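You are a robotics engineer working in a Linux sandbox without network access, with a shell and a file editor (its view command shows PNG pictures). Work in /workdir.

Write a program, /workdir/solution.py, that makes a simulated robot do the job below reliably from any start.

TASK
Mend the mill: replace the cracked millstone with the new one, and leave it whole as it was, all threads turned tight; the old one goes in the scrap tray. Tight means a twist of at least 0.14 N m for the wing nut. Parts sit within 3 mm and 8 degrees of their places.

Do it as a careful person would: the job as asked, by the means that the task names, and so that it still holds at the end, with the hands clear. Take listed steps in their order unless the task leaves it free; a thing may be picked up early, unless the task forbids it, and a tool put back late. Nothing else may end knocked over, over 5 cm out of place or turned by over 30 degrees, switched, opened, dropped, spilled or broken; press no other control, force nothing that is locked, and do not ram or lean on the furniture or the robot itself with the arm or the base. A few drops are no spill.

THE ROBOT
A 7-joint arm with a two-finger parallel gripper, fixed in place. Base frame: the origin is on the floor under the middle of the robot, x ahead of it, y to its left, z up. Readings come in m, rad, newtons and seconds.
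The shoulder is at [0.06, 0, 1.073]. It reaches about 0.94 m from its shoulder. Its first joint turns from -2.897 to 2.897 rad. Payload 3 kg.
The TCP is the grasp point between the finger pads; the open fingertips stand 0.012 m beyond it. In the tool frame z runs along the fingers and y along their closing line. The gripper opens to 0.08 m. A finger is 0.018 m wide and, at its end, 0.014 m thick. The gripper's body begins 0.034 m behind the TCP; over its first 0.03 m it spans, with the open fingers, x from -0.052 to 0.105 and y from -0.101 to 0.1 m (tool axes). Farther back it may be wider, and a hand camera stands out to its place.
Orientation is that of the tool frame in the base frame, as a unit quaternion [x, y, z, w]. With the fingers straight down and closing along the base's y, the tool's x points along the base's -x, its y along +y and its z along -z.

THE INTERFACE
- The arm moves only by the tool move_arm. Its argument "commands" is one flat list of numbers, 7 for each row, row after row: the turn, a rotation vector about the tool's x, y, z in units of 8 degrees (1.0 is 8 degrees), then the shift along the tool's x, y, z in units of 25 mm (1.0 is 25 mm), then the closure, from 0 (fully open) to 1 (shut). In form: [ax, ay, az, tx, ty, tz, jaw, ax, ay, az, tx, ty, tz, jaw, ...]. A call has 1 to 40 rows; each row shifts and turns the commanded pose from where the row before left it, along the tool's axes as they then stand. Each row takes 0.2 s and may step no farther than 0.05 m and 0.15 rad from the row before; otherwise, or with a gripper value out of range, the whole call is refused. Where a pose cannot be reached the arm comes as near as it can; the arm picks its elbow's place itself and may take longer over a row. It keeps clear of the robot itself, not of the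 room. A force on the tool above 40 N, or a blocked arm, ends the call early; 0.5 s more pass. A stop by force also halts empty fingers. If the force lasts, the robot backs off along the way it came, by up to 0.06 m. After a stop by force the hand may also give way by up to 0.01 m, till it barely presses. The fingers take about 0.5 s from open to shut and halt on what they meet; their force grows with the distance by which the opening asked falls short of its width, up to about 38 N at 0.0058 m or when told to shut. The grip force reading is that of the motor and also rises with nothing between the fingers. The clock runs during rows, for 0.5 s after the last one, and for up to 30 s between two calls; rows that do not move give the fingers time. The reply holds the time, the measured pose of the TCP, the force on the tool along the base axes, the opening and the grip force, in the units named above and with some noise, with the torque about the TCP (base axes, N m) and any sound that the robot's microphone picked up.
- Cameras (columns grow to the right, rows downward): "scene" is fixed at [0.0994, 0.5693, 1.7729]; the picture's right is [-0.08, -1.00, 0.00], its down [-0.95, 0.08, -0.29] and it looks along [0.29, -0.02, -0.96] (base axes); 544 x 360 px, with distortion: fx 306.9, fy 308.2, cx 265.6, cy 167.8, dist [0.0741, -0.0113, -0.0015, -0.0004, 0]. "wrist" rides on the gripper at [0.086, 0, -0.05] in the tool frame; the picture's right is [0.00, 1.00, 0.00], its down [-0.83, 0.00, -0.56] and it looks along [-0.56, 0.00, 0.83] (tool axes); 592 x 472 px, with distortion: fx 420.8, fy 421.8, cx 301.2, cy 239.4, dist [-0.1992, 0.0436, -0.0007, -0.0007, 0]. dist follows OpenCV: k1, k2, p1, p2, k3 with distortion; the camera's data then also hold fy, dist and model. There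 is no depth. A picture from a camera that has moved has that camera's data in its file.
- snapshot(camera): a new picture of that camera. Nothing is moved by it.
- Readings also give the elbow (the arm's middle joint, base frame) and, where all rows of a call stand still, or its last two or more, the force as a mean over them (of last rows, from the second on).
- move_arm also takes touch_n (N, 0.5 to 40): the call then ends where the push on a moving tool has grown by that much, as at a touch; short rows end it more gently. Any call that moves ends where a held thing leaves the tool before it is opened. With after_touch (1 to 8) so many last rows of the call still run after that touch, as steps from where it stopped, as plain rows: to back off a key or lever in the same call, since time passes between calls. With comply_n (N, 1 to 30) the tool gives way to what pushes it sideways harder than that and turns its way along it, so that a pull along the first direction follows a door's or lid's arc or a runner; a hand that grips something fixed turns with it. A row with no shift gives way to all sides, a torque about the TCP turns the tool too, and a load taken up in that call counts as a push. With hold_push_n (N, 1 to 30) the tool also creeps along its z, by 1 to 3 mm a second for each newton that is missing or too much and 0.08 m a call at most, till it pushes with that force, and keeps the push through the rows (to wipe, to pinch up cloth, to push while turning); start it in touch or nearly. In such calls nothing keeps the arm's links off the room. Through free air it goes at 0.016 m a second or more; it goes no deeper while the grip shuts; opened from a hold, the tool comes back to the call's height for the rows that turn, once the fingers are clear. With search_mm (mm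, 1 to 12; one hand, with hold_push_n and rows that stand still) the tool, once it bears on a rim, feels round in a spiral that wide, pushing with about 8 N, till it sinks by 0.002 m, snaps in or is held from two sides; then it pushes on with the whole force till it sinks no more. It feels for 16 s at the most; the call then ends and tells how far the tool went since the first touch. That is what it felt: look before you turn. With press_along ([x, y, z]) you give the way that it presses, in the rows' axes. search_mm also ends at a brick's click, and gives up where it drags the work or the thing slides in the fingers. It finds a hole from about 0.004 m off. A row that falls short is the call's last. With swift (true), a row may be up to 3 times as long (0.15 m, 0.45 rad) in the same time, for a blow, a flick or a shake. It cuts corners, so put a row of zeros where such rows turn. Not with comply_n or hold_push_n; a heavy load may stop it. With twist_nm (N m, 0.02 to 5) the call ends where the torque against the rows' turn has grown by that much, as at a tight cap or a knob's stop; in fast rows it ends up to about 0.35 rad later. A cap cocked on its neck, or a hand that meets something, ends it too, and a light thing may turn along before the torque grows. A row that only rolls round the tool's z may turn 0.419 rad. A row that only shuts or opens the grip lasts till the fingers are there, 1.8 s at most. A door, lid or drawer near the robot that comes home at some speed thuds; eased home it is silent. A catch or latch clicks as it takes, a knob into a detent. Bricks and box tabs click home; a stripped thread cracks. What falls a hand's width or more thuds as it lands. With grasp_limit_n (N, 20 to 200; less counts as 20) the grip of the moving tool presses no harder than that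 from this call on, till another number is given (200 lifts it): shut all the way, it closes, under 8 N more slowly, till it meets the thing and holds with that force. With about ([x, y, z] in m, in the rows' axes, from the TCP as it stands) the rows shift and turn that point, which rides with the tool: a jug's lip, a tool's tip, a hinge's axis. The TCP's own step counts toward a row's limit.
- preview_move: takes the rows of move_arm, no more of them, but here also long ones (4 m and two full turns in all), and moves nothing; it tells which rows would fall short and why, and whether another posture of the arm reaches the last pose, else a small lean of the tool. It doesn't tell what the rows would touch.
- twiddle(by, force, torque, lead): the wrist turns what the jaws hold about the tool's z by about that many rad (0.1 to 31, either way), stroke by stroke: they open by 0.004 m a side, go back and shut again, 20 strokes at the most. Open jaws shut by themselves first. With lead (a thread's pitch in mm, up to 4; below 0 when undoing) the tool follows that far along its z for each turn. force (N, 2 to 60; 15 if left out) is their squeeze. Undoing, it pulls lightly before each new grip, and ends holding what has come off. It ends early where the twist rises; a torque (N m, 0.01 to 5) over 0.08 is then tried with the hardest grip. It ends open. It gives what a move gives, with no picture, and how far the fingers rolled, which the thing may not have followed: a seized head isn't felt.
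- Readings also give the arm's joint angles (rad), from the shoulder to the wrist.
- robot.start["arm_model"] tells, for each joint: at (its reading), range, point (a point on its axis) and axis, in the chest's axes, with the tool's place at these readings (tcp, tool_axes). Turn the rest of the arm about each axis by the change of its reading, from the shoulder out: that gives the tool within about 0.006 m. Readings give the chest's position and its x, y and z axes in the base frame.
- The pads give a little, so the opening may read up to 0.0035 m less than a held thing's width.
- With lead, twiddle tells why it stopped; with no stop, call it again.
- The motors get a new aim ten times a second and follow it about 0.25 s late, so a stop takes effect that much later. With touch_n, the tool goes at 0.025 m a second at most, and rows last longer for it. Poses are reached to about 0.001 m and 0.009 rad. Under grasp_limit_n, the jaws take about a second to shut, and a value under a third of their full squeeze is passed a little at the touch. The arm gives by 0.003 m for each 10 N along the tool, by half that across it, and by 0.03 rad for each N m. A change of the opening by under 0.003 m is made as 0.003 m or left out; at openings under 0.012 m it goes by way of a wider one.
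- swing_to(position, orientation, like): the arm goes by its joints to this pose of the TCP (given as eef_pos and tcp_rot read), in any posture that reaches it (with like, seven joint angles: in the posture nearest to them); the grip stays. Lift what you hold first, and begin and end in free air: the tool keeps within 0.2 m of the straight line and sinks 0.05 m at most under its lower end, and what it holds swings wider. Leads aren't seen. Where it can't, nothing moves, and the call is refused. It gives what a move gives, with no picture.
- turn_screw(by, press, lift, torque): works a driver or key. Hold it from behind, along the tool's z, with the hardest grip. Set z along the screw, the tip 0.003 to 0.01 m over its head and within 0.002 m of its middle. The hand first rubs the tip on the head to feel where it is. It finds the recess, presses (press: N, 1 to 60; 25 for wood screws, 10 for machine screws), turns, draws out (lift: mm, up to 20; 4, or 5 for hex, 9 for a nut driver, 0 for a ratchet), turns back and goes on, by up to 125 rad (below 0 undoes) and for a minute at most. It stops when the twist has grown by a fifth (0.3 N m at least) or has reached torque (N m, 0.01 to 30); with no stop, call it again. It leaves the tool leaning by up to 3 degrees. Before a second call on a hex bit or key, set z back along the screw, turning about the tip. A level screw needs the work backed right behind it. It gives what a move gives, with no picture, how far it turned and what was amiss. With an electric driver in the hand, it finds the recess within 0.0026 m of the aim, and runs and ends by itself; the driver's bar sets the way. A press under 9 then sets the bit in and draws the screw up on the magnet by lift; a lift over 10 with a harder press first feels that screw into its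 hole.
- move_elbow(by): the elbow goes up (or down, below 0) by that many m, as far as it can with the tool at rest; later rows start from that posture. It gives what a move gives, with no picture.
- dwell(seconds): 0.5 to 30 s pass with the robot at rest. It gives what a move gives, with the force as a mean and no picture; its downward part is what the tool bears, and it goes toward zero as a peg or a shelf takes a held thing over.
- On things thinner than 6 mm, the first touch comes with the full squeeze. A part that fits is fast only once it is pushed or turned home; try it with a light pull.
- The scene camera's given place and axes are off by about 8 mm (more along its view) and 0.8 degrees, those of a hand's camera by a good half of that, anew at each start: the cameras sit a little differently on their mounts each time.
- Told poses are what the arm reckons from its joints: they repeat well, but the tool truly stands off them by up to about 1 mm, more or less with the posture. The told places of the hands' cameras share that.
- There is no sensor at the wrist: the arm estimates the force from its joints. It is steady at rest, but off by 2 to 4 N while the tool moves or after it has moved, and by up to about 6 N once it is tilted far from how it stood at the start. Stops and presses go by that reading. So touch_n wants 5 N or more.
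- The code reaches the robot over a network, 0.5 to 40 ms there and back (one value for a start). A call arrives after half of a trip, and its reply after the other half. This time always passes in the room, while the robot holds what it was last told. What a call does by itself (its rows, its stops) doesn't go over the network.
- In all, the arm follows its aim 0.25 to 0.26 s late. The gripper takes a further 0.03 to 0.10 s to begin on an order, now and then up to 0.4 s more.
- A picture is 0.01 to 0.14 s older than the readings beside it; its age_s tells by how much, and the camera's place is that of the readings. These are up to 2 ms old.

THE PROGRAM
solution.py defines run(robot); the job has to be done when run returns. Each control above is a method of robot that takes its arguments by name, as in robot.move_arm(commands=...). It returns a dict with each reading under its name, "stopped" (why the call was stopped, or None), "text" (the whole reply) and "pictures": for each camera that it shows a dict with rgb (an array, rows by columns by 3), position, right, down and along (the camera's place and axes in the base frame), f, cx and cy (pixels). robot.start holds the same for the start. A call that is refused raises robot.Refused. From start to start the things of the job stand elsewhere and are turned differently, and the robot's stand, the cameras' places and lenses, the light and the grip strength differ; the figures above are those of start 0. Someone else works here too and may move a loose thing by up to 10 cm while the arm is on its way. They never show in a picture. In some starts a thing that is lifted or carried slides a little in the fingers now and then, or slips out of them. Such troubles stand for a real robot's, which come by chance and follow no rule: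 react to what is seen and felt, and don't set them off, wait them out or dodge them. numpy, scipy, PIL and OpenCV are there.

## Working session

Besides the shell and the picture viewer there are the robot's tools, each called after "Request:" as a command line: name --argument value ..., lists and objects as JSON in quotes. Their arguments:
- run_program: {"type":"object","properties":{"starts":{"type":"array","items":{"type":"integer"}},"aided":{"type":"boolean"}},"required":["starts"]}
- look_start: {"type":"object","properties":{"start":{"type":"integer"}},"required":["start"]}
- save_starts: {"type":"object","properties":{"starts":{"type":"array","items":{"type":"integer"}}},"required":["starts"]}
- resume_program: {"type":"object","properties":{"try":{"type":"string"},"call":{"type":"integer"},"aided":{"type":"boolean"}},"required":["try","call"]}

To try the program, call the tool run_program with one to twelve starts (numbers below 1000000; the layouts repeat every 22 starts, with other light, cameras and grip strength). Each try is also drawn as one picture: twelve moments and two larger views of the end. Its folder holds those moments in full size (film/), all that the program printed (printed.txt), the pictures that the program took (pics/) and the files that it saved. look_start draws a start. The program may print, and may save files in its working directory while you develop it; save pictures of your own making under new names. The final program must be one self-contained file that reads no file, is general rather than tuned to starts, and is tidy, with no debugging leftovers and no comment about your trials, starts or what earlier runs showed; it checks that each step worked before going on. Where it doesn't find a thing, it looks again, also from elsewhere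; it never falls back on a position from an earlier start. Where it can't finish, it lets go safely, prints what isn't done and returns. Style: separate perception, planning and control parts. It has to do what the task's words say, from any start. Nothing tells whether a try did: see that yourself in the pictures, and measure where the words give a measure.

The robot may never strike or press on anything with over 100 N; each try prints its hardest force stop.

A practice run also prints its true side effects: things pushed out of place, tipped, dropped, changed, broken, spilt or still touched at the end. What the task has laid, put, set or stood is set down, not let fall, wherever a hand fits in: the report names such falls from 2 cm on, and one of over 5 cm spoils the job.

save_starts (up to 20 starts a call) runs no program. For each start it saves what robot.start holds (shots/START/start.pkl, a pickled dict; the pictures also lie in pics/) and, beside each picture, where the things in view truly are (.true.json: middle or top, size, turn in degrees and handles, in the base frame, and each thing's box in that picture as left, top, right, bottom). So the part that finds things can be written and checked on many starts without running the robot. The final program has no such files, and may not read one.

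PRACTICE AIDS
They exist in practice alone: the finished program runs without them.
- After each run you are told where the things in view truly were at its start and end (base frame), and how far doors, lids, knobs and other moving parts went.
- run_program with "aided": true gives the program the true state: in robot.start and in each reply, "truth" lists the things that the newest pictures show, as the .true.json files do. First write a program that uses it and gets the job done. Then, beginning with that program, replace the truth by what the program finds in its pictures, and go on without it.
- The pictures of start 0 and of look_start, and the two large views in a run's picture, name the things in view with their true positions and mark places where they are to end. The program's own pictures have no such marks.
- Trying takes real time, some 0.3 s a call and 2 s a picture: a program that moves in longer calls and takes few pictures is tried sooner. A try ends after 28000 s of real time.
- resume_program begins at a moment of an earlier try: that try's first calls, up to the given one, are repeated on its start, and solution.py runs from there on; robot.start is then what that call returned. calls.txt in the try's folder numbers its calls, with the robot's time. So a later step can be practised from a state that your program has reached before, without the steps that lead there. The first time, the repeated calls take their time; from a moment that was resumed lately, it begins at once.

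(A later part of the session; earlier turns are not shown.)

```bash
cd /workdir; wc -l src/*; cut -c1-200 runs/020_start9/log.txt | awk 'NR<48 || NR>78' | grep -v "pic 0" | sed 's/\[\]//g' | head -250
```

```text
  108 src/10_geometry.py
  100 src/20_shape.py
  207 src/25_parts.py
  249 src/30_view.py
   73 src/35_find.py
  112 src/38_eyes.py
   63 src/40_kinematics.py
  126 src/45_planner.py
   47 src/50_arm.py
  177 src/60_handler.py
   81 src/65_nut.py
  127 src/70_job.py
 1470 total
===== find the mill, the new stone and the tray
c1 t2.1 swing p[479.0 -29.0 1199.7] g79.9 F[-3, 0, 0] Mz-0.01 [-0.07, -0.4, 0.0, 2.14, -0.0, 1.46, 0.0]  
c3 t4.0 swing p[386.3 -264.7 1200.0] g79.9 F[-4, 0, 2] Mz0.08 [-0.69, -0.4, 0.01, 2.14, 0.0, 1.47, 0.0]  
c5 t6.7 swing p[420.0 216.2 1199.9] g79.9 F[0, 1, 1] Mz-0.03 [0.52, -0.4, 0.02, 2.14, 0.0, 1.47, -0.0]  
      SEE mill q0.89 [568.6 -19.4 734.9] yaw[-51.0] tilt[0.9] ERR [-7.3 -1.4 -5.1] yaw [0.0] truetilt 0  
c7 t9.6 swing p[568.7 -19.3 999.8] g79.9 F[0, 0, 2] Mz-0.02 [0.2, -0.02, -0.04, 2.37, -1.02, 0.96, -1.03]  
c9 t12.1 swing p[568.7 -19.7 999.8] g79.9 F[-2, -1, 1] Mz-0.08 [0.12, -0.03, -0.16, 2.3, -0.01, 0.87, -2.26]  
c11 t15.0 swing p[568.8 -19.2 1000.0] g79.9 F[-3, 0, 0] Mz-0.04 [0.09, -0.02, -0.13, 2.29, -0.01, 0.88, -0.69]  
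c13 t17.9 swing p[568.8 -19.1 1000.1] g79.9 F[-2, 0, 1] Mz0.02 [0.07, -0.03, -0.1, 2.3, -0.0, 0.87, 0.88]  
c15 t20.2 swing p[568.3 -19.3 999.7] g79.9 F[1, 0, 1] Mz0.03 [-0.22, -0.07, 0.02, 2.44, 1.14, 0.82, 1.09]  
      SEE scrap tray q0.85 [768.8 -239.6 738.4] yaw[90.0] tilt[0.9] ERR [-1.2 0.4 -9.6] yaw [-0.0] truetilt 0  
      SEE new stone q0.86 [738.7 202.2 740.7] yaw[0.9] tilt[1.1] ERR [-3.5 -0.9 0.7] yaw [1.9] truetilt 0  
===== take off the wing nut
c17 t30.4 swing p[576.1 -18.3 989.6] g79.9 F[-2, 0, 0] Mz-0.04 [-0.1, 0.01, 0.06, 2.28, -0.0, 0.84, -2.3]  
c18 t31.5 move_3 p[576.2 -17.5 930.4] g79.9 F[-2, -1, -1] Mz0.16 q3 0.06 q7 -2.29  
c19 t32.4 move_1 p[576.3 -17.5 930.3] g51.9 F[-2, -1, -1] Mz0.19 q3 0.06 q7 -2.29  
      SEE wing nut q0.89 [576.7 -17.5 875.4] yaw[-50.1] tilt[0.1] ERR [-0.3 0.5 -0.4] yaw [0.9] truetilt 0  
c21 t33.3 move_1 p[576.3 -17.5 930.3] g51.9 F[-3, 0, 0] Mz0.25 q3 0.07 q7 -2.29  
c22 t35.8 move_10{'touch_n': 10} p[576.5 -17.6 890.1] g51.9 F[0, 1, 0] Mz0.01 q3 0.06 q7 -2.29  
      SEE wing nut q0.89 [576.9 -17.4 875.4] yaw[-50.3] tilt[0.1] ERR [-0.1 0.6 -0.4] yaw [0.7] truetilt 0  
c24 t36.8 move_1{'touch_n': 10} p[576.5 -17.6 890.3] g51.9 F[-1, 0, 0] Mz0.10 q3 0.06 q7 -2.28  
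c25 t37.5 move_1 p[576.6 -17.6 890.3] g51.9 F[-2, 0, 0] Mz0.14 q3 0.06 q7 -2.28  
c26 t38.6 move_1 p[577.3 -18.1 890.7] g17.1 F[2, -2, 0] Mz0.14 q3 0.06 q7 -2.28  
c27 t39.7 move_3 p[576.9 -17.7 890.8] g16.9 F[1, 2, 2] Mz-0.03 q3 0.02 q7 -2.40  
c28 t40.6 move_1 p[576.1 -17.9 890.4] g51.9 F[-2, 0, 2] Mz0.10 q3 0.01 q7 -2.40  
c29 t43.0 move_9 p[576.3 -18.8 890.8] g51.9 F[-2, 0, 1] Mz-0.03 q3 -0.30 q7 0.65  
c30 t43.7 move_1 p[576.1 -17.9 889.4] g51.9 F[-2, 0, 0] Mz0.11 q3 -0.31 q7 0.66  
c31 t44.6 move_1 p[576.3 -17.6 889.5] g17.1 F[0, 2, 1] Mz0.19 q3 -0.30 q7 0.66  
c32 t47.7 move_13 p[577.2 -18.2 890.5] g16.1 F[1, 0, -4] Mz0.07 q3 0.07 q7 -2.40  
c33 t49.1 move_1 p[577.2 -18.2 890.6] g52.1 F[-3, 0, 1] Mz0.05 q3 0.07 q7 -2.40  
c34 t51.4 move_9 p[575.0 -18.2 893.1] g52.1 F[-2, -2, 1] Mz-0.10 q3 -0.25 q7 0.69  
c35 t52.1 move_1 p[576.2 -18.3 891.0] g52.1 F[-4, -2, 2] Mz0.02 q3 -0.25 q7 0.68  
c36 t53.2 move_1 p[576.6 -17.6 890.8] g16.1 F[-3, 0, 2] Mz0.02 q3 -0.24 q7 0.68  
c37 t56.3 move_13 p[576.9 -17.9 891.6] g16.1 F[1, 2, 2] Mz0.06 q3 0.12 q7 -2.38  
c38 t57.7 move_1 p[576.9 -17.9 891.6] g52.1 F[-3, 2, 3] Mz0.06 q3 0.12 q7 -2.38  
c39 t60.0 move_9 p[575.2 -18.6 892.8] g52.1 F[-1, 0, -1] Mz-0.08 q3 -0.20 q7 0.69  
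c40 t60.7 move_1 p[576.4 -18.4 892.0] g52.1 F[-3, 0, -1] Mz-0.01 q3 -0.20 q7 0.68  
c72 t114.9 move_13 p[576.3 -17.5 896.7] g16.1 F[1, 2, 1] Mz0.10 q3 0.20 q7 -2.36  
c73 t115.8 move_1 p[575.6 -18.8 896.8] g52.1 F[-1, -2, 1] Mz0.13 q3 0.20 q7 -2.36  
c74 t118.1 move_9 p[577.1 -18.9 895.8] g52.1 F[0, 1, 0] Mz0.30 q3 -0.12 q7 0.70  
c75 t118.8 move_1 p[575.9 -17.5 895.4] g52.1 F[-2, 1, 1] Mz0.31 q3 -0.12 q7 0.70  
c76 t119.7 move_1 p[575.9 -17.5 896.7] g16.1 F[-3, 2, 3] Mz0.26 q3 -0.12 q7 0.70  
c77 t122.9 move_13 p[577.1 -18.1 897.0] g16.1 F[2, -2, 0] Mz0.11 q3 0.21 q7 -2.37  
c78 t124.0 move_3 p[577.1 -18.1 897.0] g16.1 F[4, -2, -7] Mz0.12 q3 0.21 q7 -2.37  
c79 t125.1 move_3 p[577.1 -18.1 897.0] g16.1 F[1, -2, 0] Mz0.11 q3 0.21 q7 -2.37  
c80 t126.0 move_1 p[576.1 -18.0 897.0] g52.1 F[-3, -1, 1] Mz0.06 q3 0.21 q7 -2.36  
c81 t128.3 move_9 p[576.5 -18.4 896.1] g52.1 F[-2, 0, 1] Mz0.23 q3 -0.11 q7 0.72  
c82 t129.1 move_1 p[576.7 -18.3 897.0] g52.1 F[-2, 0, 0] Mz0.09 q3 -0.11 q7 0.71  
c83 t130.0 move_1 p[576.9 -18.0 897.0] g16.1 F[-1, 1, 0] Mz0.10 q3 -0.11 q7 0.71  
c84 t133.1 move_13 p[576.1 -17.3 898.0] g16.1 F[2, 1, 1] Mz-0.09 q3 0.21 q7 -2.36  
c85 t134.2 move_3 p[576.1 -17.4 898.0] g16.1 F[5, 1, -5] Mz-0.09 q3 0.21 q7 -2.36  
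c86 t135.3 move_3 p[576.1 -17.3 898.0] g16.1 F[2, 1, 2] Mz-0.08 q3 0.21 q7 -2.36  
c87 t136.7 move_1 p[576.1 -17.3 897.9] g52.1 F[-3, 1, 1] Mz-0.07 q3 0.21 q7 -2.36  
c88 t139.0 move_9 p[575.3 -18.8 898.1] g52.1 F[-2, -1, 0] Mz-0.01 q3 -0.10 q7 0.71  
c89 t139.7 move_1 p[576.7 -18.6 897.0] g52.1 F[-2, -1, 0] Mz0.16 q3 -0.10 q7 0.70  
c90 t140.8 move_1 p[576.9 -18.2 897.1] g16.1 F[-1, 0, 0] Mz0.15 q3 -0.10 q7 0.70  
c91 t143.9 move_13 p[576.0 -17.1 897.7] g16.1 F[-1, 3, 1] Mz0.12 q3 0.21 q7 -2.35  
c92 t145.1 move_3 p[576.0 -17.1 897.7] g16.1 F[2, 3, -7] Mz0.12 q3 0.21 q7 -2.35  
c93 t146.2 move_3 p[576.0 -17.1 897.7] g16.1 F[-1, 4, 1] Mz0.12 q3 0.21 q7 -2.35  
c94 t147.1 move_1 p[576.2 -18.3 898.6] g52.1 F[-4, 1, -1] Mz0.13 q3 0.21 q7 -2.35  
c95 t149.4 move_9 p[575.9 -18.2 898.1] g52.1 F[-2, 2, 0] Mz-0.03 q3 -0.10 q7 0.72  
c96 t150.2 move_1 p[576.0 -18.4 898.2] g52.1 F[-3, 1, 1] Mz-0.12 q3 -0.10 q7 0.70  
c97 t151.1 move_1 p[576.8 -18.4 898.3] g16.1 F[0, 0, 0] Mz-0.03 q3 -0.10 q7 0.70  
c98 t154.2 move_13 p[575.8 -17.5 899.3] g16.1 F[-4, 0, 2] Mz0.14 q3 0.21 q7 -2.36  
c99 t155.3 move_3 p[575.7 -17.7 903.1] g16.1 F[-3, 0, -1] Mz0.13 q3 0.21 q7 -2.37  
c100 t156.4 move_3 p[575.7 -17.5 899.2] g16.1 F[-4, -2, 0] Mz0.09 q3 0.21 q7 -2.36  
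c101 t157.1 move_1 p[575.7 -17.5 899.1] g16.1 F[-4, -2, 1] Mz0.09 q3 0.21 q7 -2.36  
c102 t158.7 move_5{'touch_n': 10} p[575.8 -17.7 913.7] g16.1 F[-2, 0, 1] Mz-0.01 q3 0.22 q7 -2.37  
c103 t160.4 move_4 p[576.0 -17.6 989.2] g16.1 F[-3, -2, 0] Mz0.09 q3 0.22 q7 -2.41  
c104 t161.6 swing p[569.2 -257.4 990.0] g16.1 F[0, -1, -2] Mz-0.06 [-0.46, 0.16, -0.0, 2.09, 0.0, 0.89, -2.41]  
c105 t163.5 move_7 p[569.9 -257.2 834.8] g16.1 F[-2, 1, 0] Mz-0.01 q3 0.00 q7 -2.41  
      SEE wing nut q0.81 [570.0 -257.3 816.2] yaw[-91.5] tilt[0.2] ERR [-0.0 0.7 -0.6] yaw [0.5] truetilt 0 slip [0.1 0.0 3.6] [-0.1 -0.0 22.7] 
c107 t165.1 move_4 p[569.1 -256.8 838.8] g16.1 F[-1, 0, -1] Mz0.01 q3 0.08 q7 -2.77  
c108 t169.8 move_21{'touch_n': 10} p[569.5 -257.5 757.4] g16.1 F[-1, 0, 0] Mz0.06 q3 0.06 q7 -2.74  
c109 t170.7 move_1 p[569.3 -257.5 757.2] g52.1 F[-2, 0, 1] Mz0.07 q3 0.06 q7 -2.74  
c110 t172.0 move_4 p[568.5 -257.0 837.6] g52.1 F[-2, 0, 1] Mz0.23 q3 0.10 q7 -2.75  
      SEE wing nut q0.83 [569.3 -257.8 739.6] yaw[-68.6] tilt[0.1] ERR [-0.7 0.2 -0.2] yaw [0.4] truetilt 0  
===== take off the crank
c112 t174.3 move_7 p[568.5 -256.9 989.4] g52.1 F[-2, 1, 0] Mz0.00 q3 0.12 q7 -2.79  
c113 t179.8 swing p[605.9 -54.8 989.6] g52.1 F[-2, -1, 0] Mz-0.12 [-0.17, 0.1, 0.07, 2.17, -0.01, 0.88, 0.79]  
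c114 t180.9 move_3 p[606.5 -54.3 930.1] g52.1 F[0, 0, 1] Mz0.02 q3 0.00 q7 0.78  
c115 t181.8 move_1 p[606.4 -54.2 929.9] g36.1 F[-1, 0, 1] Mz0.01 q3 0.00 q7 0.78  
      SEE crank q0.68 [574.6 -17.3 867.1] yaw[-50.0] tilt[12.8] ERR [-0.3 0.2 -1.6] yaw [0.0] truetilt 12  
c117 t183.1 move_2 p[606.5 -54.5 930.1] g36.1 F[-1, 1, 1] Mz0.04 q3 0.02 q7 0.65  
c118 t186.6 move_15{'touch_n': 10} p[607.3 -54.5 871.4] g36.1 F[-2, -1, 1] Mz-0.08 q3 0.02 q7 0.64  
      SEE crank q0.85 [574.6 -17.3 866.8] yaw[-49.7] tilt[12.2] ERR [-0.3 0.5 -1.4] yaw [0.3] truetilt 12  
c120 t187.9 move_1{'touch_n': 10} p[607.2 -54.5 871.7] g36.1 F[-4, -1, 1] Mz-0.05 q3 0.02 q7 0.64  
c121 t188.8 move_1 p[607.1 -54.5 871.6] g13.4 F[-4, -1, 1] Mz-0.05 q3 0.02 q7 0.64  
c122 t191.7 move_12{'touch_n': 10} p[606.4 -54.5 912.5] g13.4 F[-4, 0, -1] Mz-0.12 q3 -0.02 q7 0.76  
c123 t193.4 move_4 p[605.9 -53.8 990.7] g13.4 F[-2, 0, 0] Mz-0.05 q3 -0.03 q7 0.77  
c124 t195.6 swing p[585.7 202.9 989.8] g13.4 F[0, 0, 1] Mz-0.09 [0.36, 0.14, 0.01, 2.11, 0.0, 0.89, 0.75]  
c125 t197.5 move_7 p[587.3 203.3 835.5] g13.4 F[0, 1, 1] Mz0.03 q3 0.01 q7 0.75  
      SEE crank q0.91 [543.6 220.8 820.3] yaw[-21.9] tilt[0.3] ERR [0.0 0.4 -1.5] yaw [0.1] truetilt 1 slip [0.1 0.0 0.5] [0.3 -0.1 0.2] 
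c127 t198.4 move_1 p[585.9 204.0 835.0] g13.4 F[-1, 0, 0] Mz0.10 q3 0.01 q7 0.74  
c128 t203.1 move_21{'touch_n': 10} p[585.7 204.3 753.4] g13.4 F[-2, 0, 1] Mz0.04 q3 0.01 q7 0.75  
c129 t204.2 move_1 p[585.5 204.5 752.1] g36.4 F[-1, 0, 0] Mz-0.08 q3 0.02 q7 0.75  
c130 t206.2 move_4 p[585.5 204.4 832.6] g36.4 F[-1, -1, 1] Mz0.00 q3 0.02 q7 0.74  
      SEE crank q0.82 [541.4 221.8 739.6] yaw[-21.7] tilt[0.1] ERR [-0.0 -0.6 -0.4] yaw [0.3] truetilt 0  
===== take off the runner
c132 t208.8 move_8 p[586.2 205.3 989.8] g36.4 F[-2, 0, 0] Mz-0.10 q3 0.02 q7 0.74  
c133 t212.1 swing p[576.0 -18.4 989.3] g36.4 F[-1, 0, 0] Mz0.16 [0.18, -0.07, -0.11, 2.48, -1.3, 0.64, -1.13]  
c134 t213.2 move_3 p[576.7 -17.4 930.7] g36.4 F[-1, 2, -1] Mz0.13 q3 -0.12 q7 -0.93  
c135 t214.1 move_1 p[576.6 -17.5 930.7] g79.9 F[-2, 2, -2] Mz0.16 q3 -0.12 q7 -0.93  
      SEE runner q0.95 [575.8 -18.1 841.8] yaw[-50.1] tilt[0.0] ERR [-0.2 -0.1 -0.2] yaw [-0.1] truetilt 0  
c137 t215.0 move_1 p[576.3 -18.3 930.0] g79.9 F[0, 0, 0] Mz0.09 q3 -0.12 q7 -0.93  
c138 t219.3 move_19{'touch_n': 10} p[575.9 -19.0 857.3] g79.9 F[-2, 1, 2] Mz0.17 q3 -0.02 q7 -0.70  
      SEE runner q0.69 [575.9 -17.7 841.5] yaw[-50.2] tilt[0.1] ERR [-0.1 0.3 -0.5] yaw [-0.2] truetilt 0  
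c140 t220.2 move_1{'touch_n': 10} p[575.8 -17.6 857.1] g79.9 F[-2, 1, 1] Mz0.09 q3 -0.02 q7 -0.68  
c141 t221.6 move_1 p[575.8 -17.6 857.1] g56.1 F[0, 1, 1] Mz0.00 q3 -0.02 q7 -0.68  
c142 t225.3 move_16{'touch_n': 10} p[576.3 -18.5 913.7] g56.1 F[0, -1, -2] Mz0.21 q3 -0.02 q7 -0.87  
c143 t227.1 move_4 p[576.2 -18.6 989.9] g56.1 F[0, -3, -1] Mz0.12 q3 -0.01 q7 -1.13  
c144 t229.9 swing p[750.1 30.0 990.2] g56.1 F[-2, 0, 0] Mz0.38 [0.23, 0.78, 0.0, 1.17, -0.67, 1.63, -0.94]  
c145 t231.8 move_7 p[749.8 30.0 835.5] g56.1 F[-2, 0, -1] Mz0.11 q3 -0.00 q7 -0.81  
      SEE runner q0.66 [749.5 29.4 820.0] yaw[-105.5] tilt[0.6] ERR [-0.5 0.5 -1.0] yaw [-0.5] truetilt 0 slip [0.8 0.2 0.1] [-0.2 0.5 -0.2] 
c147 t232.7 move_1 p[750.6 30.7 834.2] g56.1 F[-2, -1, 0] Mz0.11 q3 0.00 q7 -0.82  
c148 t237.4 move_21{'touch_n': 10} p[750.8 32.1 755.1] g56.1 F[-2, -1, 2] Mz0.22 q3 -0.01 q7 -0.77  
c149 t238.3 move_1 p[751.0 32.3 754.7] g79.9 F[-1, 0, 3] Mz0.19 q3 -0.01 q7 -0.78  
c150 t239.7 move_4 p[750.2 31.7 834.3] g79.9 F[-1, -2, 0] Mz0.19 q3 -0.01 q7 -0.81  
      SEE runner q0.95 [750.1 31.4 739.1] yaw[-105.9] tilt[0.1] ERR [-0.9 0.4 -0.9] yaw [0.1] truetilt 0  
===== put the cracked stone in the scrap tray
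c152 t242.2 move_8 p[750.6 31.4 989.7] g79.9 F[0, -1, 0] Mz0.24 q3 -0.02 q7 -0.95  
c153 t245.0 swing p[576.0 -18.0 990.1] g79.9 F[-1, 0, 0] Mz0.18 [0.13, -0.07, -0.06, 2.48, -1.3, 0.64, -1.13]  
c154 t246.2 move_3 p[576.8 -18.7 917.5] g79.9 F[-1, -1, 2] Mz0.38 q3 -0.07 q7 -0.90  
c155 t246.9 move_1 p[576.7 -18.9 917.5] g79.9 F[0, -1, 2] Mz0.34 q3 -0.07 q7 -0.90  
      SEE cracked stone q0.90 [575.6 -18.0 822.0] yaw[-48.6] tilt[0.0] ERR [-0.4 -0.0 -0.0] yaw [1.4] truetilt 0  
c157 t247.7 move_1 p[575.4 -17.5 917.5] g79.9 F[-1, 0, -1] Mz0.21 q3 -0.07 q7 -0.89  
c158 t252.2 move_20{'touch_n': 10} p[576.2 -17.5 838.5] g79.9 F[0, -1, 0] Mz0.23 q3 -0.02 q7 -0.62  
      SEE cracked stone q1.00 [575.8 -17.9 821.5] yaw[-50.6] tilt[0.0] ERR [-0.2 0.1 -0.5] yaw [-0.6] truetilt 0  
c160 t253.1 move_1{'touch_n': 10} p[575.2 -17.5 837.5] g79.9 F[0, -3, 0] Mz0.35 q3 -0.02 q7 -0.62  
c161 t254.5 move_1 p[575.3 -17.4 837.6] g59.6 F[1, -2, -2] Mz0.19 q3 -0.02 q7 -0.64  
c162 t259.2 move_21{'touch_n': 10} p[576.0 -18.6 914.3] g59.6 F[-2, 0, -2] Mz0.27 q3 -0.01 q7 -0.88  
c163 t260.8 move_4 p[575.5 -18.2 989.0] g59.6 F[-2, 0, -2] Mz0.24 q3 -0.00 q7 -1.14  
c164 t266.3 swing p[771.0 -238.4 989.8] g59.6 F[-1, 1, -2] Mz-0.04 [-0.41, 0.59, -0.0, 1.52, 0.74, 0.88, 1.58]  
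c165 t268.0 move_6 p[770.0 -238.9 845.0] g59.6 F[-2, 2, -3] Mz-0.26 q3 0.05 q7 1.40  
      SEE cracked stone q0.98 [767.7 -239.9 828.8] yaw[40.1] tilt[9.8] ERR [-0.0 1.2 -1.3] yaw [0.1] truetilt 10 slip [0.1 -0.7 0.5] [-0.2 0.2 -0.3] 
      SEE scrap tray q0.86 [767.4 -239.6 738.3] yaw[89.9] tilt[0.9] ERR [-2.6 0.4 -9.7] yaw [-0.1] truetilt 0  
c167 t269.0 move_1 p[768.8 -238.9 845.8] g59.6 F[0, 1, -3] Mz-0.16 q3 0.04 q7 1.41  
c168 t273.7 move_21{'touch_n': 10} p[768.5 -238.7 763.9] g59.6 F[0, 0, -1] Mz-0.05 q3 0.07 q7 1.33  
c169 t274.6 move_1 p[768.5 -238.6 763.9] g67.6 F[0, 0, 0] Mz-0.03 q3 0.07 q7 1.33  
c170 t275.9 move_4 p[767.2 -238.7 842.9] g67.6 F[-2, 2, -1] Mz-0.18 q3 0.04 q7 1.40  
      SEE cracked stone q0.98 [764.5 -241.3 743.4] yaw[36.3] tilt[0.0] ERR [-0.5 0.7 -0.6] yaw [-3.7] truetilt 0  
===== fit the new stone
c172 t278.1 move_7 p[767.1 -238.5 990.5] g67.6 F[-1, -1, -1] Mz-0.09 q3 -0.03 q7 1.58  
c173 t279.7 swing p[738.3 204.5 990.4] g67.6 F[-1, 2, 2] Mz-0.01 [0.1, 0.7, 0.0, 1.32, 0.77, 1.41, 1.05]  
c174 t281.8 move_7 p[738.2 200.2 835.7] g67.6 F[-1, 2, 0] Mz-0.05 q3 0.03 q7 0.91  
c175 t282.7 move_1 p[738.2 200.2 835.7] g79.7 F[-1, 2, 0] Mz-0.05 q3 0.03 q7 0.91  
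      SEE new stone q1.00 [741.2 203.4 740.2] yaw[-0.6] tilt[0.9] ERR [-1.0 0.3 0.2] yaw [0.4] truetilt 0  
c177 t283.6 move_1 p[740.2 203.1 836.7] g79.7 F[-3, 1, 0] Mz-0.16 q3 0.03 q7 0.92  
c178 t288.4 move_21{'touch_n': 10} p[741.7 203.4 756.0] g79.7 F[-1, 0, 0] Mz-0.11 q3 0.04 q7 0.87  
      SEE new stone q1.00 [740.9 203.4 739.1] yaw[-0.5] tilt[0.7] ERR [-1.2 0.4 -0.9] yaw [0.5] truetilt 0  
c180 t289.3 move_1{'touch_n': 10} p[740.8 203.8 755.5] g79.7 F[-2, 1, 0] Mz-0.17 q3 0.04 q7 0.89  
c181 t290.8 move_1 p[740.7 203.6 755.5] g58.1 F[-3, 1, 2] Mz-0.19 q3 0.04 q7 0.89  
c182 t293.7 move_11 p[739.2 203.9 989.8] g58.1 F[-2, 3, -4] Mz0.01 q3 0.03 q7 1.09  
c183 t296.2 swing p[576.7 -18.6 989.7] g58.1 F[0, 1, -2] Mz0.02 [-0.07, -0.02, -0.13, 2.4, 1.12, 0.84, 1.07]  
c184 t297.3 move_3 p[577.2 -17.3 917.7] g58.1 F[0, 1, -3] Mz0.15 q3 -0.11 q7 0.88  
      SEE new stone q1.00 [575.8 -17.8 901.4] yaw[-50.8] tilt[0.7] ERR [-0.1 0.3 -0.6] yaw [0.2] truetilt 1 slip [-1.0 -0.9 -0.5] [0.2 -0.4 0.0] 
      SEE mill q0.89 [575.5 -18.3 739.5] yaw[-50.6] tilt[0.0] ERR [-0.5 -0.3 -0.5] yaw [0.4] truetilt 0  
c186 t298.5 move_2{'touch_n': 10} p[575.3 -18.9 910.9] g58.1 F[-1, 0, -1] Mz-0.03 q3 -0.11 q7 0.84  
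c187 t299.2 move_1{'touch_n': 10} p[575.7 -18.3 910.3] g58.1 F[0, 2, -2] Mz-0.12 q3 -0.11 q7 0.83  
c188 t303.5 move_19{'touch_n': 10} p[576.1 -18.3 837.9] g58.0 F[-1, 4, 5] Mz-0.14 q3 -0.09 q7 0.65  
      SEE new stone q1.00 [575.2 -18.2 821.7] yaw[-50.2] tilt[0.4] ERR [-0.8 0.9 -0.3] yaw [0.8] truetilt 0 slip [-0.4 -1.0 -0.2] [0.7 -0.6 -0.2] 
c190 t305.4 move_1 p[576.0 -18.2 837.8] g79.9 F[-1, -1, 1] Mz-0.13 q3 -0.09 q7 0.64  
c191 t306.7 move_4 p[575.5 -19.8 916.5] g79.9 F[1, 1, -1] Mz-0.15 q3 -0.11 q7 0.87  
      SEE new stone q1.00 [575.2 -17.8 822.3] yaw[-50.2] tilt[0.1] ERR [-0.8 1.2 0.3] yaw [0.8] truetilt 0  
===== fit the runner
c193 t308.6 move_4 p[575.1 -19.7 989.7] g79.9 F[-1, 1, -2] Mz-0.13 q3 -0.12 q7 1.07  
c194 t312.1 swing p[750.3 31.2 989.6] g79.9 F[-3, 1, 2] Mz0.20 [0.24, 0.79, -0.02, 1.15, -0.65, 1.63, -0.95]  
c195 t314.0 move_7 p[750.7 30.9 835.4] g79.9 F[0, 0, 0] Mz0.15 q3 -0.03 q7 -0.82  
c196 t314.7 move_1 p[750.5 31.2 835.3] g79.9 F[-2, 0, 0] Mz0.24 q3 -0.02 q7 -0.82  
      SEE runner q0.98 [750.2 31.4 739.4] yaw[-105.9] tilt[0.0] ERR [-0.8 0.4 -0.6] yaw [0.1] truetilt 0  
c198 t315.6 move_1 p[750.4 31.2 835.5] g79.9 F[-3, 1, 0] Mz0.36 q3 -0.02 q7 -0.83  
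c199 t320.4 move_21{'touch_n': 10} p[750.0 31.0 755.6] g79.9 F[0, 0, 2] Mz0.03 q3 -0.03 q7 -0.78  
      SEE runner q0.68 [750.4 31.5 739.6] yaw[-106.0] tilt[0.1] ERR [-0.6 0.5 -0.4] yaw [0.0] truetilt 0  
c201 t321.3 move_1{'touch_n': 10} p[750.5 32.2 755.8] g79.9 F[-1, -1, 1] Mz0.13 q3 -0.03 q7 -0.79  
c202 t322.7 move_1 p[750.5 32.3 755.5] g56.6 F[-2, 0, 1] Mz0.18 q3 -0.03 q7 -0.78  
c203 t325.6 move_11 p[749.9 31.8 989.2] g56.6 F[-2, -2, -1] Mz0.07 q3 -0.04 q7 -0.95  
c204 t328.5 swing p[575.0 -17.1 989.8] g56.6 F[1, -1, -1] Mz0.00 [0.08, -0.07, -0.01, 2.48, -1.29, 0.64, -1.13]  
c205 t329.6 move_3 p[574.8 -18.3 930.3] g56.6 F[-2, -2, -2] Mz0.35 q3 -0.02 q7 -0.93  
      SEE runner q0.68 [575.1 -18.6 914.4] yaw[-49.9] tilt[0.1] ERR [0.1 0.4 -0.6] yaw [0.1] truetilt 0 slip [0.4 -0.0 0.2] [0.5 0.2 -0.6] 
      SEE mill q0.83 [575.1 -17.9 739.5] yaw[-50.3] tilt[0.0] ERR [-0.9 0.1 -0.5] yaw [0.7] truetilt 0  
c207 t331.5 move_6{'touch_n': 10} p[574.1 -16.9 909.7] g56.6 F[1, 0, -2] Mz0.06 q3 -0.02 q7 -0.86  
c208 t332.2 move_1{'touch_n': 10} p[574.2 -17.2 909.8] g56.6 F[1, 0, -2] Mz-0.02 q3 -0.02 q7 -0.88  
c209 t335.6 move_14{'touch_n': 10} p[575.1 -17.0 857.3] g56.6 F[4, -2, 1] Mz0.14 q3 -0.02 q7 -0.70  
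      SEE runner q0.67 [575.4 -17.7 841.7] yaw[-50.5] tilt[0.7] ERR [-0.7 0.4 -0.3] yaw [-0.5] truetilt 0 slip [0.8 0.2 0.3] [0.5 0.7 -0.7] 
c211 t337.1 move_1 p[575.1 -17.1 857.3] g79.7 F[0, -1, 0] Mz0.11 q3 -0.02 q7 -0.70  
c212 t338.2 move_3 p[573.9 -16.2 929.4] g79.7 F[0, 0, -1] Mz-0.04 q3 -0.01 q7 -0.93  
      SEE runner q0.96 [575.0 -17.9 842.0] yaw[-50.4] tilt[0.0] ERR [-1.0 0.1 0.0] yaw [-0.4] truetilt 0  
===== fit the crank
c214 t339.8 move_4 p[573.0 -16.3 990.5] g79.7 F[1, 0, -2] Mz0.10 q3 -0.01 q7 -1.14  
c215 t343.1 swing p[584.8 205.0 990.3] g79.7 F[-1, 0, -1] Mz-0.03 [0.36, 0.14, 0.01, 2.12, 0.0, 0.89, 0.75]  
c216 t345.0 move_7 p[586.2 203.4 833.5] g79.7 F[-1, 0, 1] Mz0.09 q3 0.01 q7 0.75  
c217 t345.9 move_1 p[585.8 203.2 833.4] g36.3 F[-2, 0, 1] Mz0.13 q3 0.01 q7 0.75  
      SEE crank q0.85 [541.4 221.9 739.3] yaw[-21.7] tilt[0.2] ERR [-0.0 -0.5 -0.7] yaw [0.3] truetilt 0  
c219 t346.9 move_1 p[585.6 204.8 834.6] g36.3 F[-1, 0, 2] Mz0.04 q3 0.01 q7 0.75  
c220 t351.6 move_21{'touch_n': 10} p[585.1 204.7 754.1] g36.3 F[-2, 0, 0] Mz-0.05 q3 0.00 q7 0.76  
      SEE crank q0.79 [541.5 222.1 738.8] yaw[-21.8] tilt[0.2] ERR [0.1 -0.3 -1.3] yaw [0.2] truetilt 0  
c222 t352.6 move_1{'touch_n': 10} p[584.9 204.5 752.8] g36.3 F[-2, 0, 0] Mz-0.01 q3 0.00 q7 0.76  
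c223 t353.5 move_1 p[585.2 204.6 754.1] g13.4 F[0, -1, 3] Mz-0.09 q3 0.01 q7 0.75  
c224 t354.9 move_11 p[585.1 204.7 836.1] g0.0 F[-2, -1, 1] Mz-0.06 q3 0.01 q7 0.75 stopped in row 5: the held thing left the tool; the commanded pose is now the measured one 
c225 t355.9 move_1 p[585.2 204.6 835.8] g36.0 F[-2, -1, 0] Mz-0.03 q3 0.01 q7 0.75  
##### fit the crank: the crank slipped out of the fingers
c226 t357.8 move_7 p[584.4 204.3 989.8] g36.0 F[-2, 0, -1] Mz-0.03 q3 0.01 q7 0.75  
c227 t361.6 swing p[541.1 221.9 1039.7] g36.0 F[0, -1, 0] Mz0.27 [0.38, -0.05, 0.13, 2.25, -0.43, 0.89, -1.57]  
      SEE crank q0.82 [522.8 248.0 755.6] yaw[-32.9] tilt[87.3] ERR [-1.3 0.6 4.3] yaw [0.1] truetilt 91  
##### fit the crank: the hand cannot get at the crank
##### fit the crank: the hand cannot get at the crank
##### fit the crank: the hand cannot get at the crank
##### fit the crank: the hand cannot get at the crank
##### fit the crank: the hand cannot get at the crank
===== draw the hand back
c229 t366.0 swing p[479.7 -14.9 1200.2] g36.0 F[-1, 0, 2] Mz0.11 [-0.03, -0.4, -0.01, 2.14, -0.0, 1.47, 0.0]  
##### Not done: fit the crank; screw the wing nut tight; draw the hand back
```

```bash
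cd /workdir; grep -n -A14 "===== put" runs/020_start0/log.txt | cut -c1-200; grep -B1 -A1 "swing" runs/020_start0/calls.txt | tail -12 | cut -c1-400; grep SEE runs/020_start0/log.txt | cut -c1-170
```

```text
164:===== put the cracked stone in the scrap tray
165-c145 t233.3 move_7 p[172.4 461.4 990.3] g79.5 F[-2, 0, 1] Mz0.11 q3 0.12 q7 -0.86  
166-c146 t236.0 swing p[403.9 572.1 990.2] g79.5 F[-1, 0, 2] Mz0.26 [1.21, 0.55, 0.02, 1.57, -0.8, 1.33, -1.03]  
167-c147 t237.1 move_3 p[404.7 572.7 917.1] g79.5 F[-2, -1, 2] Mz0.45 q3 0.01 q7 -0.94  
168-c148 t237.8 move_1 p[404.5 572.4 916.7] g79.5 F[-2, 0, 2] Mz0.41 q3 0.01 q7 -0.94  
169-c149 pic 020
170-      SEE cracked stone q0.92 [404.1 572.1 822.2] yaw[-28.5] tilt[0.0] ERR [-0.9 -0.9 0.2] yaw [3.5] truetilt 0  
171-c150 t239.4 move_1 p[404.9 572.7 918.2] g79.5 F[-2, 1, 1] Mz0.15 q3 0.02 q7 -0.97  
172-c151 t244.1 move_21{'touch_n': 10} p[404.7 572.6 839.2] g79.5 F[-2, 0, 1] Mz0.27 q3 0.00 q7 -0.87  
173-c152 pic 021
174-      SEE cracked stone q1.00 [404.2 572.2 821.3] yaw[-32.5] tilt[0.0] ERR [-0.8 -0.8 -0.7] yaw [-0.5] truetilt 0  
175-c153 t245.1 move_2{'touch_n': 10} p[404.1 572.0 836.1] g79.5 F[-2, 1, 2] Mz0.35 q3 0.01 q7 -0.86  
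176-c154 t246.6 move_1 p[404.4 572.0 836.2] g59.7 F[-3, 0, 2] Mz0.42 q3 0.01 q7 -0.86  
177-c155 t251.3 move_21{'touch_n': 10} p[404.8 572.4 912.6] g59.7 F[-1, 1, 0] Mz0.10 q3 0.03 q7 -0.94  
178-c156 t252.8 move_4 p[404.8 572.1 990.1] g59.7 F[0, 0, 0] Mz0.04 q3 0.04 q7 -1.03  
138 223.0 s move_arm
--
145 233.3 s move_arm
146 236.0 s swing_to
147 237.1 s move_arm
--
156 252.8 s move_arm
157 256.4 s swing_to
158 258.3 s move_arm
--
165 268.3 s move_arm
166 270.1 s swing_to
      SEE mill q0.87 [409.0 573.0 735.4] yaw[-33.7] tilt[0.4] ERR [3.6 -0.3 -4.6] yaw [-0.7] truetilt 0  
      SEE scrap tray q0.77 [664.4 394.3 735.2] yaw[135.8] tilt[1.7] ERR [-14.5 -15.7 -12.8] yaw [0.8] truetilt 0  
      SEE new stone q0.91 [167.0 643.6 741.3] yaw[11.2] tilt[1.4] ERR [-0.9 -1.6 1.3] yaw [0.2] truetilt 0  
      SEE wing nut q0.93 [404.1 572.1 875.0] yaw[-32.3] tilt[0.1] ERR [-0.9 -0.9 -0.8] yaw [0.7] truetilt 0  
      SEE wing nut q0.91 [404.4 571.9 875.0] yaw[-32.6] tilt[0.2] ERR [-0.5 -1.1 -0.8] yaw [0.4] truetilt 0  
      SEE wing nut q0.82 [317.1 426.0 821.5] yaw[-5.4] tilt[0.3] ERR [-0.9 -0.1 -1.3] yaw [0.6] truetilt 0 slip [-0.3 0.2 0.2] [0.3 -0.4 22.1] 
      SEE wing nut q0.84 [318.0 425.1 739.6] yaw[17.3] tilt[0.1] ERR [0.0 0.1 -0.2] yaw [0.3] truetilt 0  
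      SEE crank q0.70 [403.7 572.6 864.9] yaw[-30.2] tilt[13.0] ERR [0.5 -0.3 -4.1] yaw [-0.2] truetilt 12  
      SEE crank q0.87 [403.4 572.2 866.6] yaw[-30.3] tilt[12.3] ERR [0.2 -0.2 -1.7] yaw [-0.3] truetilt 12  
      SEE crank q0.90 [476.5 375.6 819.6] yaw[-46.5] tilt[0.5] ERR [-1.0 -0.3 -1.1] yaw [-0.5] truetilt 1 slip [1.0 -0.3 -0.1] [0.4 -0.2 0.2] 
      SEE crank q0.88 [478.0 376.0 739.5] yaw[-46.0] tilt[0.1] ERR [-0.2 0.1 -0.6] yaw [-0.0] truetilt 0  
      SEE runner q0.99 [403.5 572.2 841.8] yaw[-30.9] tilt[0.0] ERR [-0.5 -0.8 -0.2] yaw [0.1] truetilt 0  
      SEE runner q0.69 [403.8 572.3 841.5] yaw[-31.1] tilt[0.1] ERR [-0.2 -0.7 -0.5] yaw [-0.1] truetilt 0  
      SEE runner q0.69 [174.9 462.8 820.3] yaw[-13.2] tilt[1.4] ERR [-0.5 -0.2 -0.7] yaw [-0.2] truetilt 0 slip [-0.4 0.3 0.5] [0.2 1.9 0.2] 
      SEE runner q0.97 [172.2 461.8 739.5] yaw[-13.6] tilt[0.2] ERR [-0.8 -0.2 -0.5] yaw [0.4] truetilt 0  
      SEE cracked stone q0.92 [404.1 572.1 822.2] yaw[-28.5] tilt[0.0] ERR [-0.9 -0.9 0.2] yaw [3.5] truetilt 0  
      SEE cracked stone q1.00 [404.2 572.2 821.3] yaw[-32.5] tilt[0.0] ERR [-0.8 -0.8 -0.7] yaw [-0.5] truetilt 0  
      SEE cracked stone q1.00 [390.4 317.0 819.3] yaw[-47.2] tilt[0.4] ERR [-0.5 0.1 -0.7] yaw [-0.2] truetilt 0 slip [0.6 0.5 -0.6] [-0.0 0.2 0.0] 
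      SEE cracked stone q0.95 [388.8 318.3 739.8] yaw[-51.5] tilt[0.1] ERR [-1.2 -0.7 -0.2] yaw [-4.5] truetilt 0  
```

```bash
cd /workdir && ls && ls src dev runs | head -100 && wc -l src/*.py dev/shim.py
```

```text
dev
pics
runs
shots
solution.py
src
start0
dev:
a.png
b.png
build.sh
c.png
cal.pkl
cal2.pkl
ctl1.py
dv.py
kin0.py
lib0.py
m0.png
m12.png
m9.pkl
mont.py
ortho.py
pm.py
shim.py
t1.py
t2.py
t3.py
t4.py
t5.py
t6.py
t7.py
t8.py
t9.py
tile.py

runs:
002_start1
003_start9
004_start9
005_start9
006_start9
007_start9
008_start9
009_start9
011_start9
012_start9
013_start9
014_start9
015_start9
016_start0
016_start12
016_start16
016_start18
016_start3
016_start7
017_start1
017_start12
017_start16
017_start2
017_start4
017_start7
018_start9
019_start9
020_start0
020_start9

src:
10_geometry.py
20_shape.py
25_parts.py
30_view.py
35_find.py
38_eyes.py
40_kinematics.py
45_planner.py
50_arm.py
60_handler.py
65_nut.py
70_job.py
  108 src/10_geometry.py
  100 src/20_shape.py
  207 src/25_parts.py
  249 src/30_view.py
   73 src/35_find.py
  112 src/38_eyes.py
   63 src/40_kinematics.py
  126 src/45_planner.py
   47 src/50_arm.py
  177 src/60_handler.py
   81 src/65_nut.py
  127 src/70_job.py
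   61 dev/shim.py
 1531 total
```

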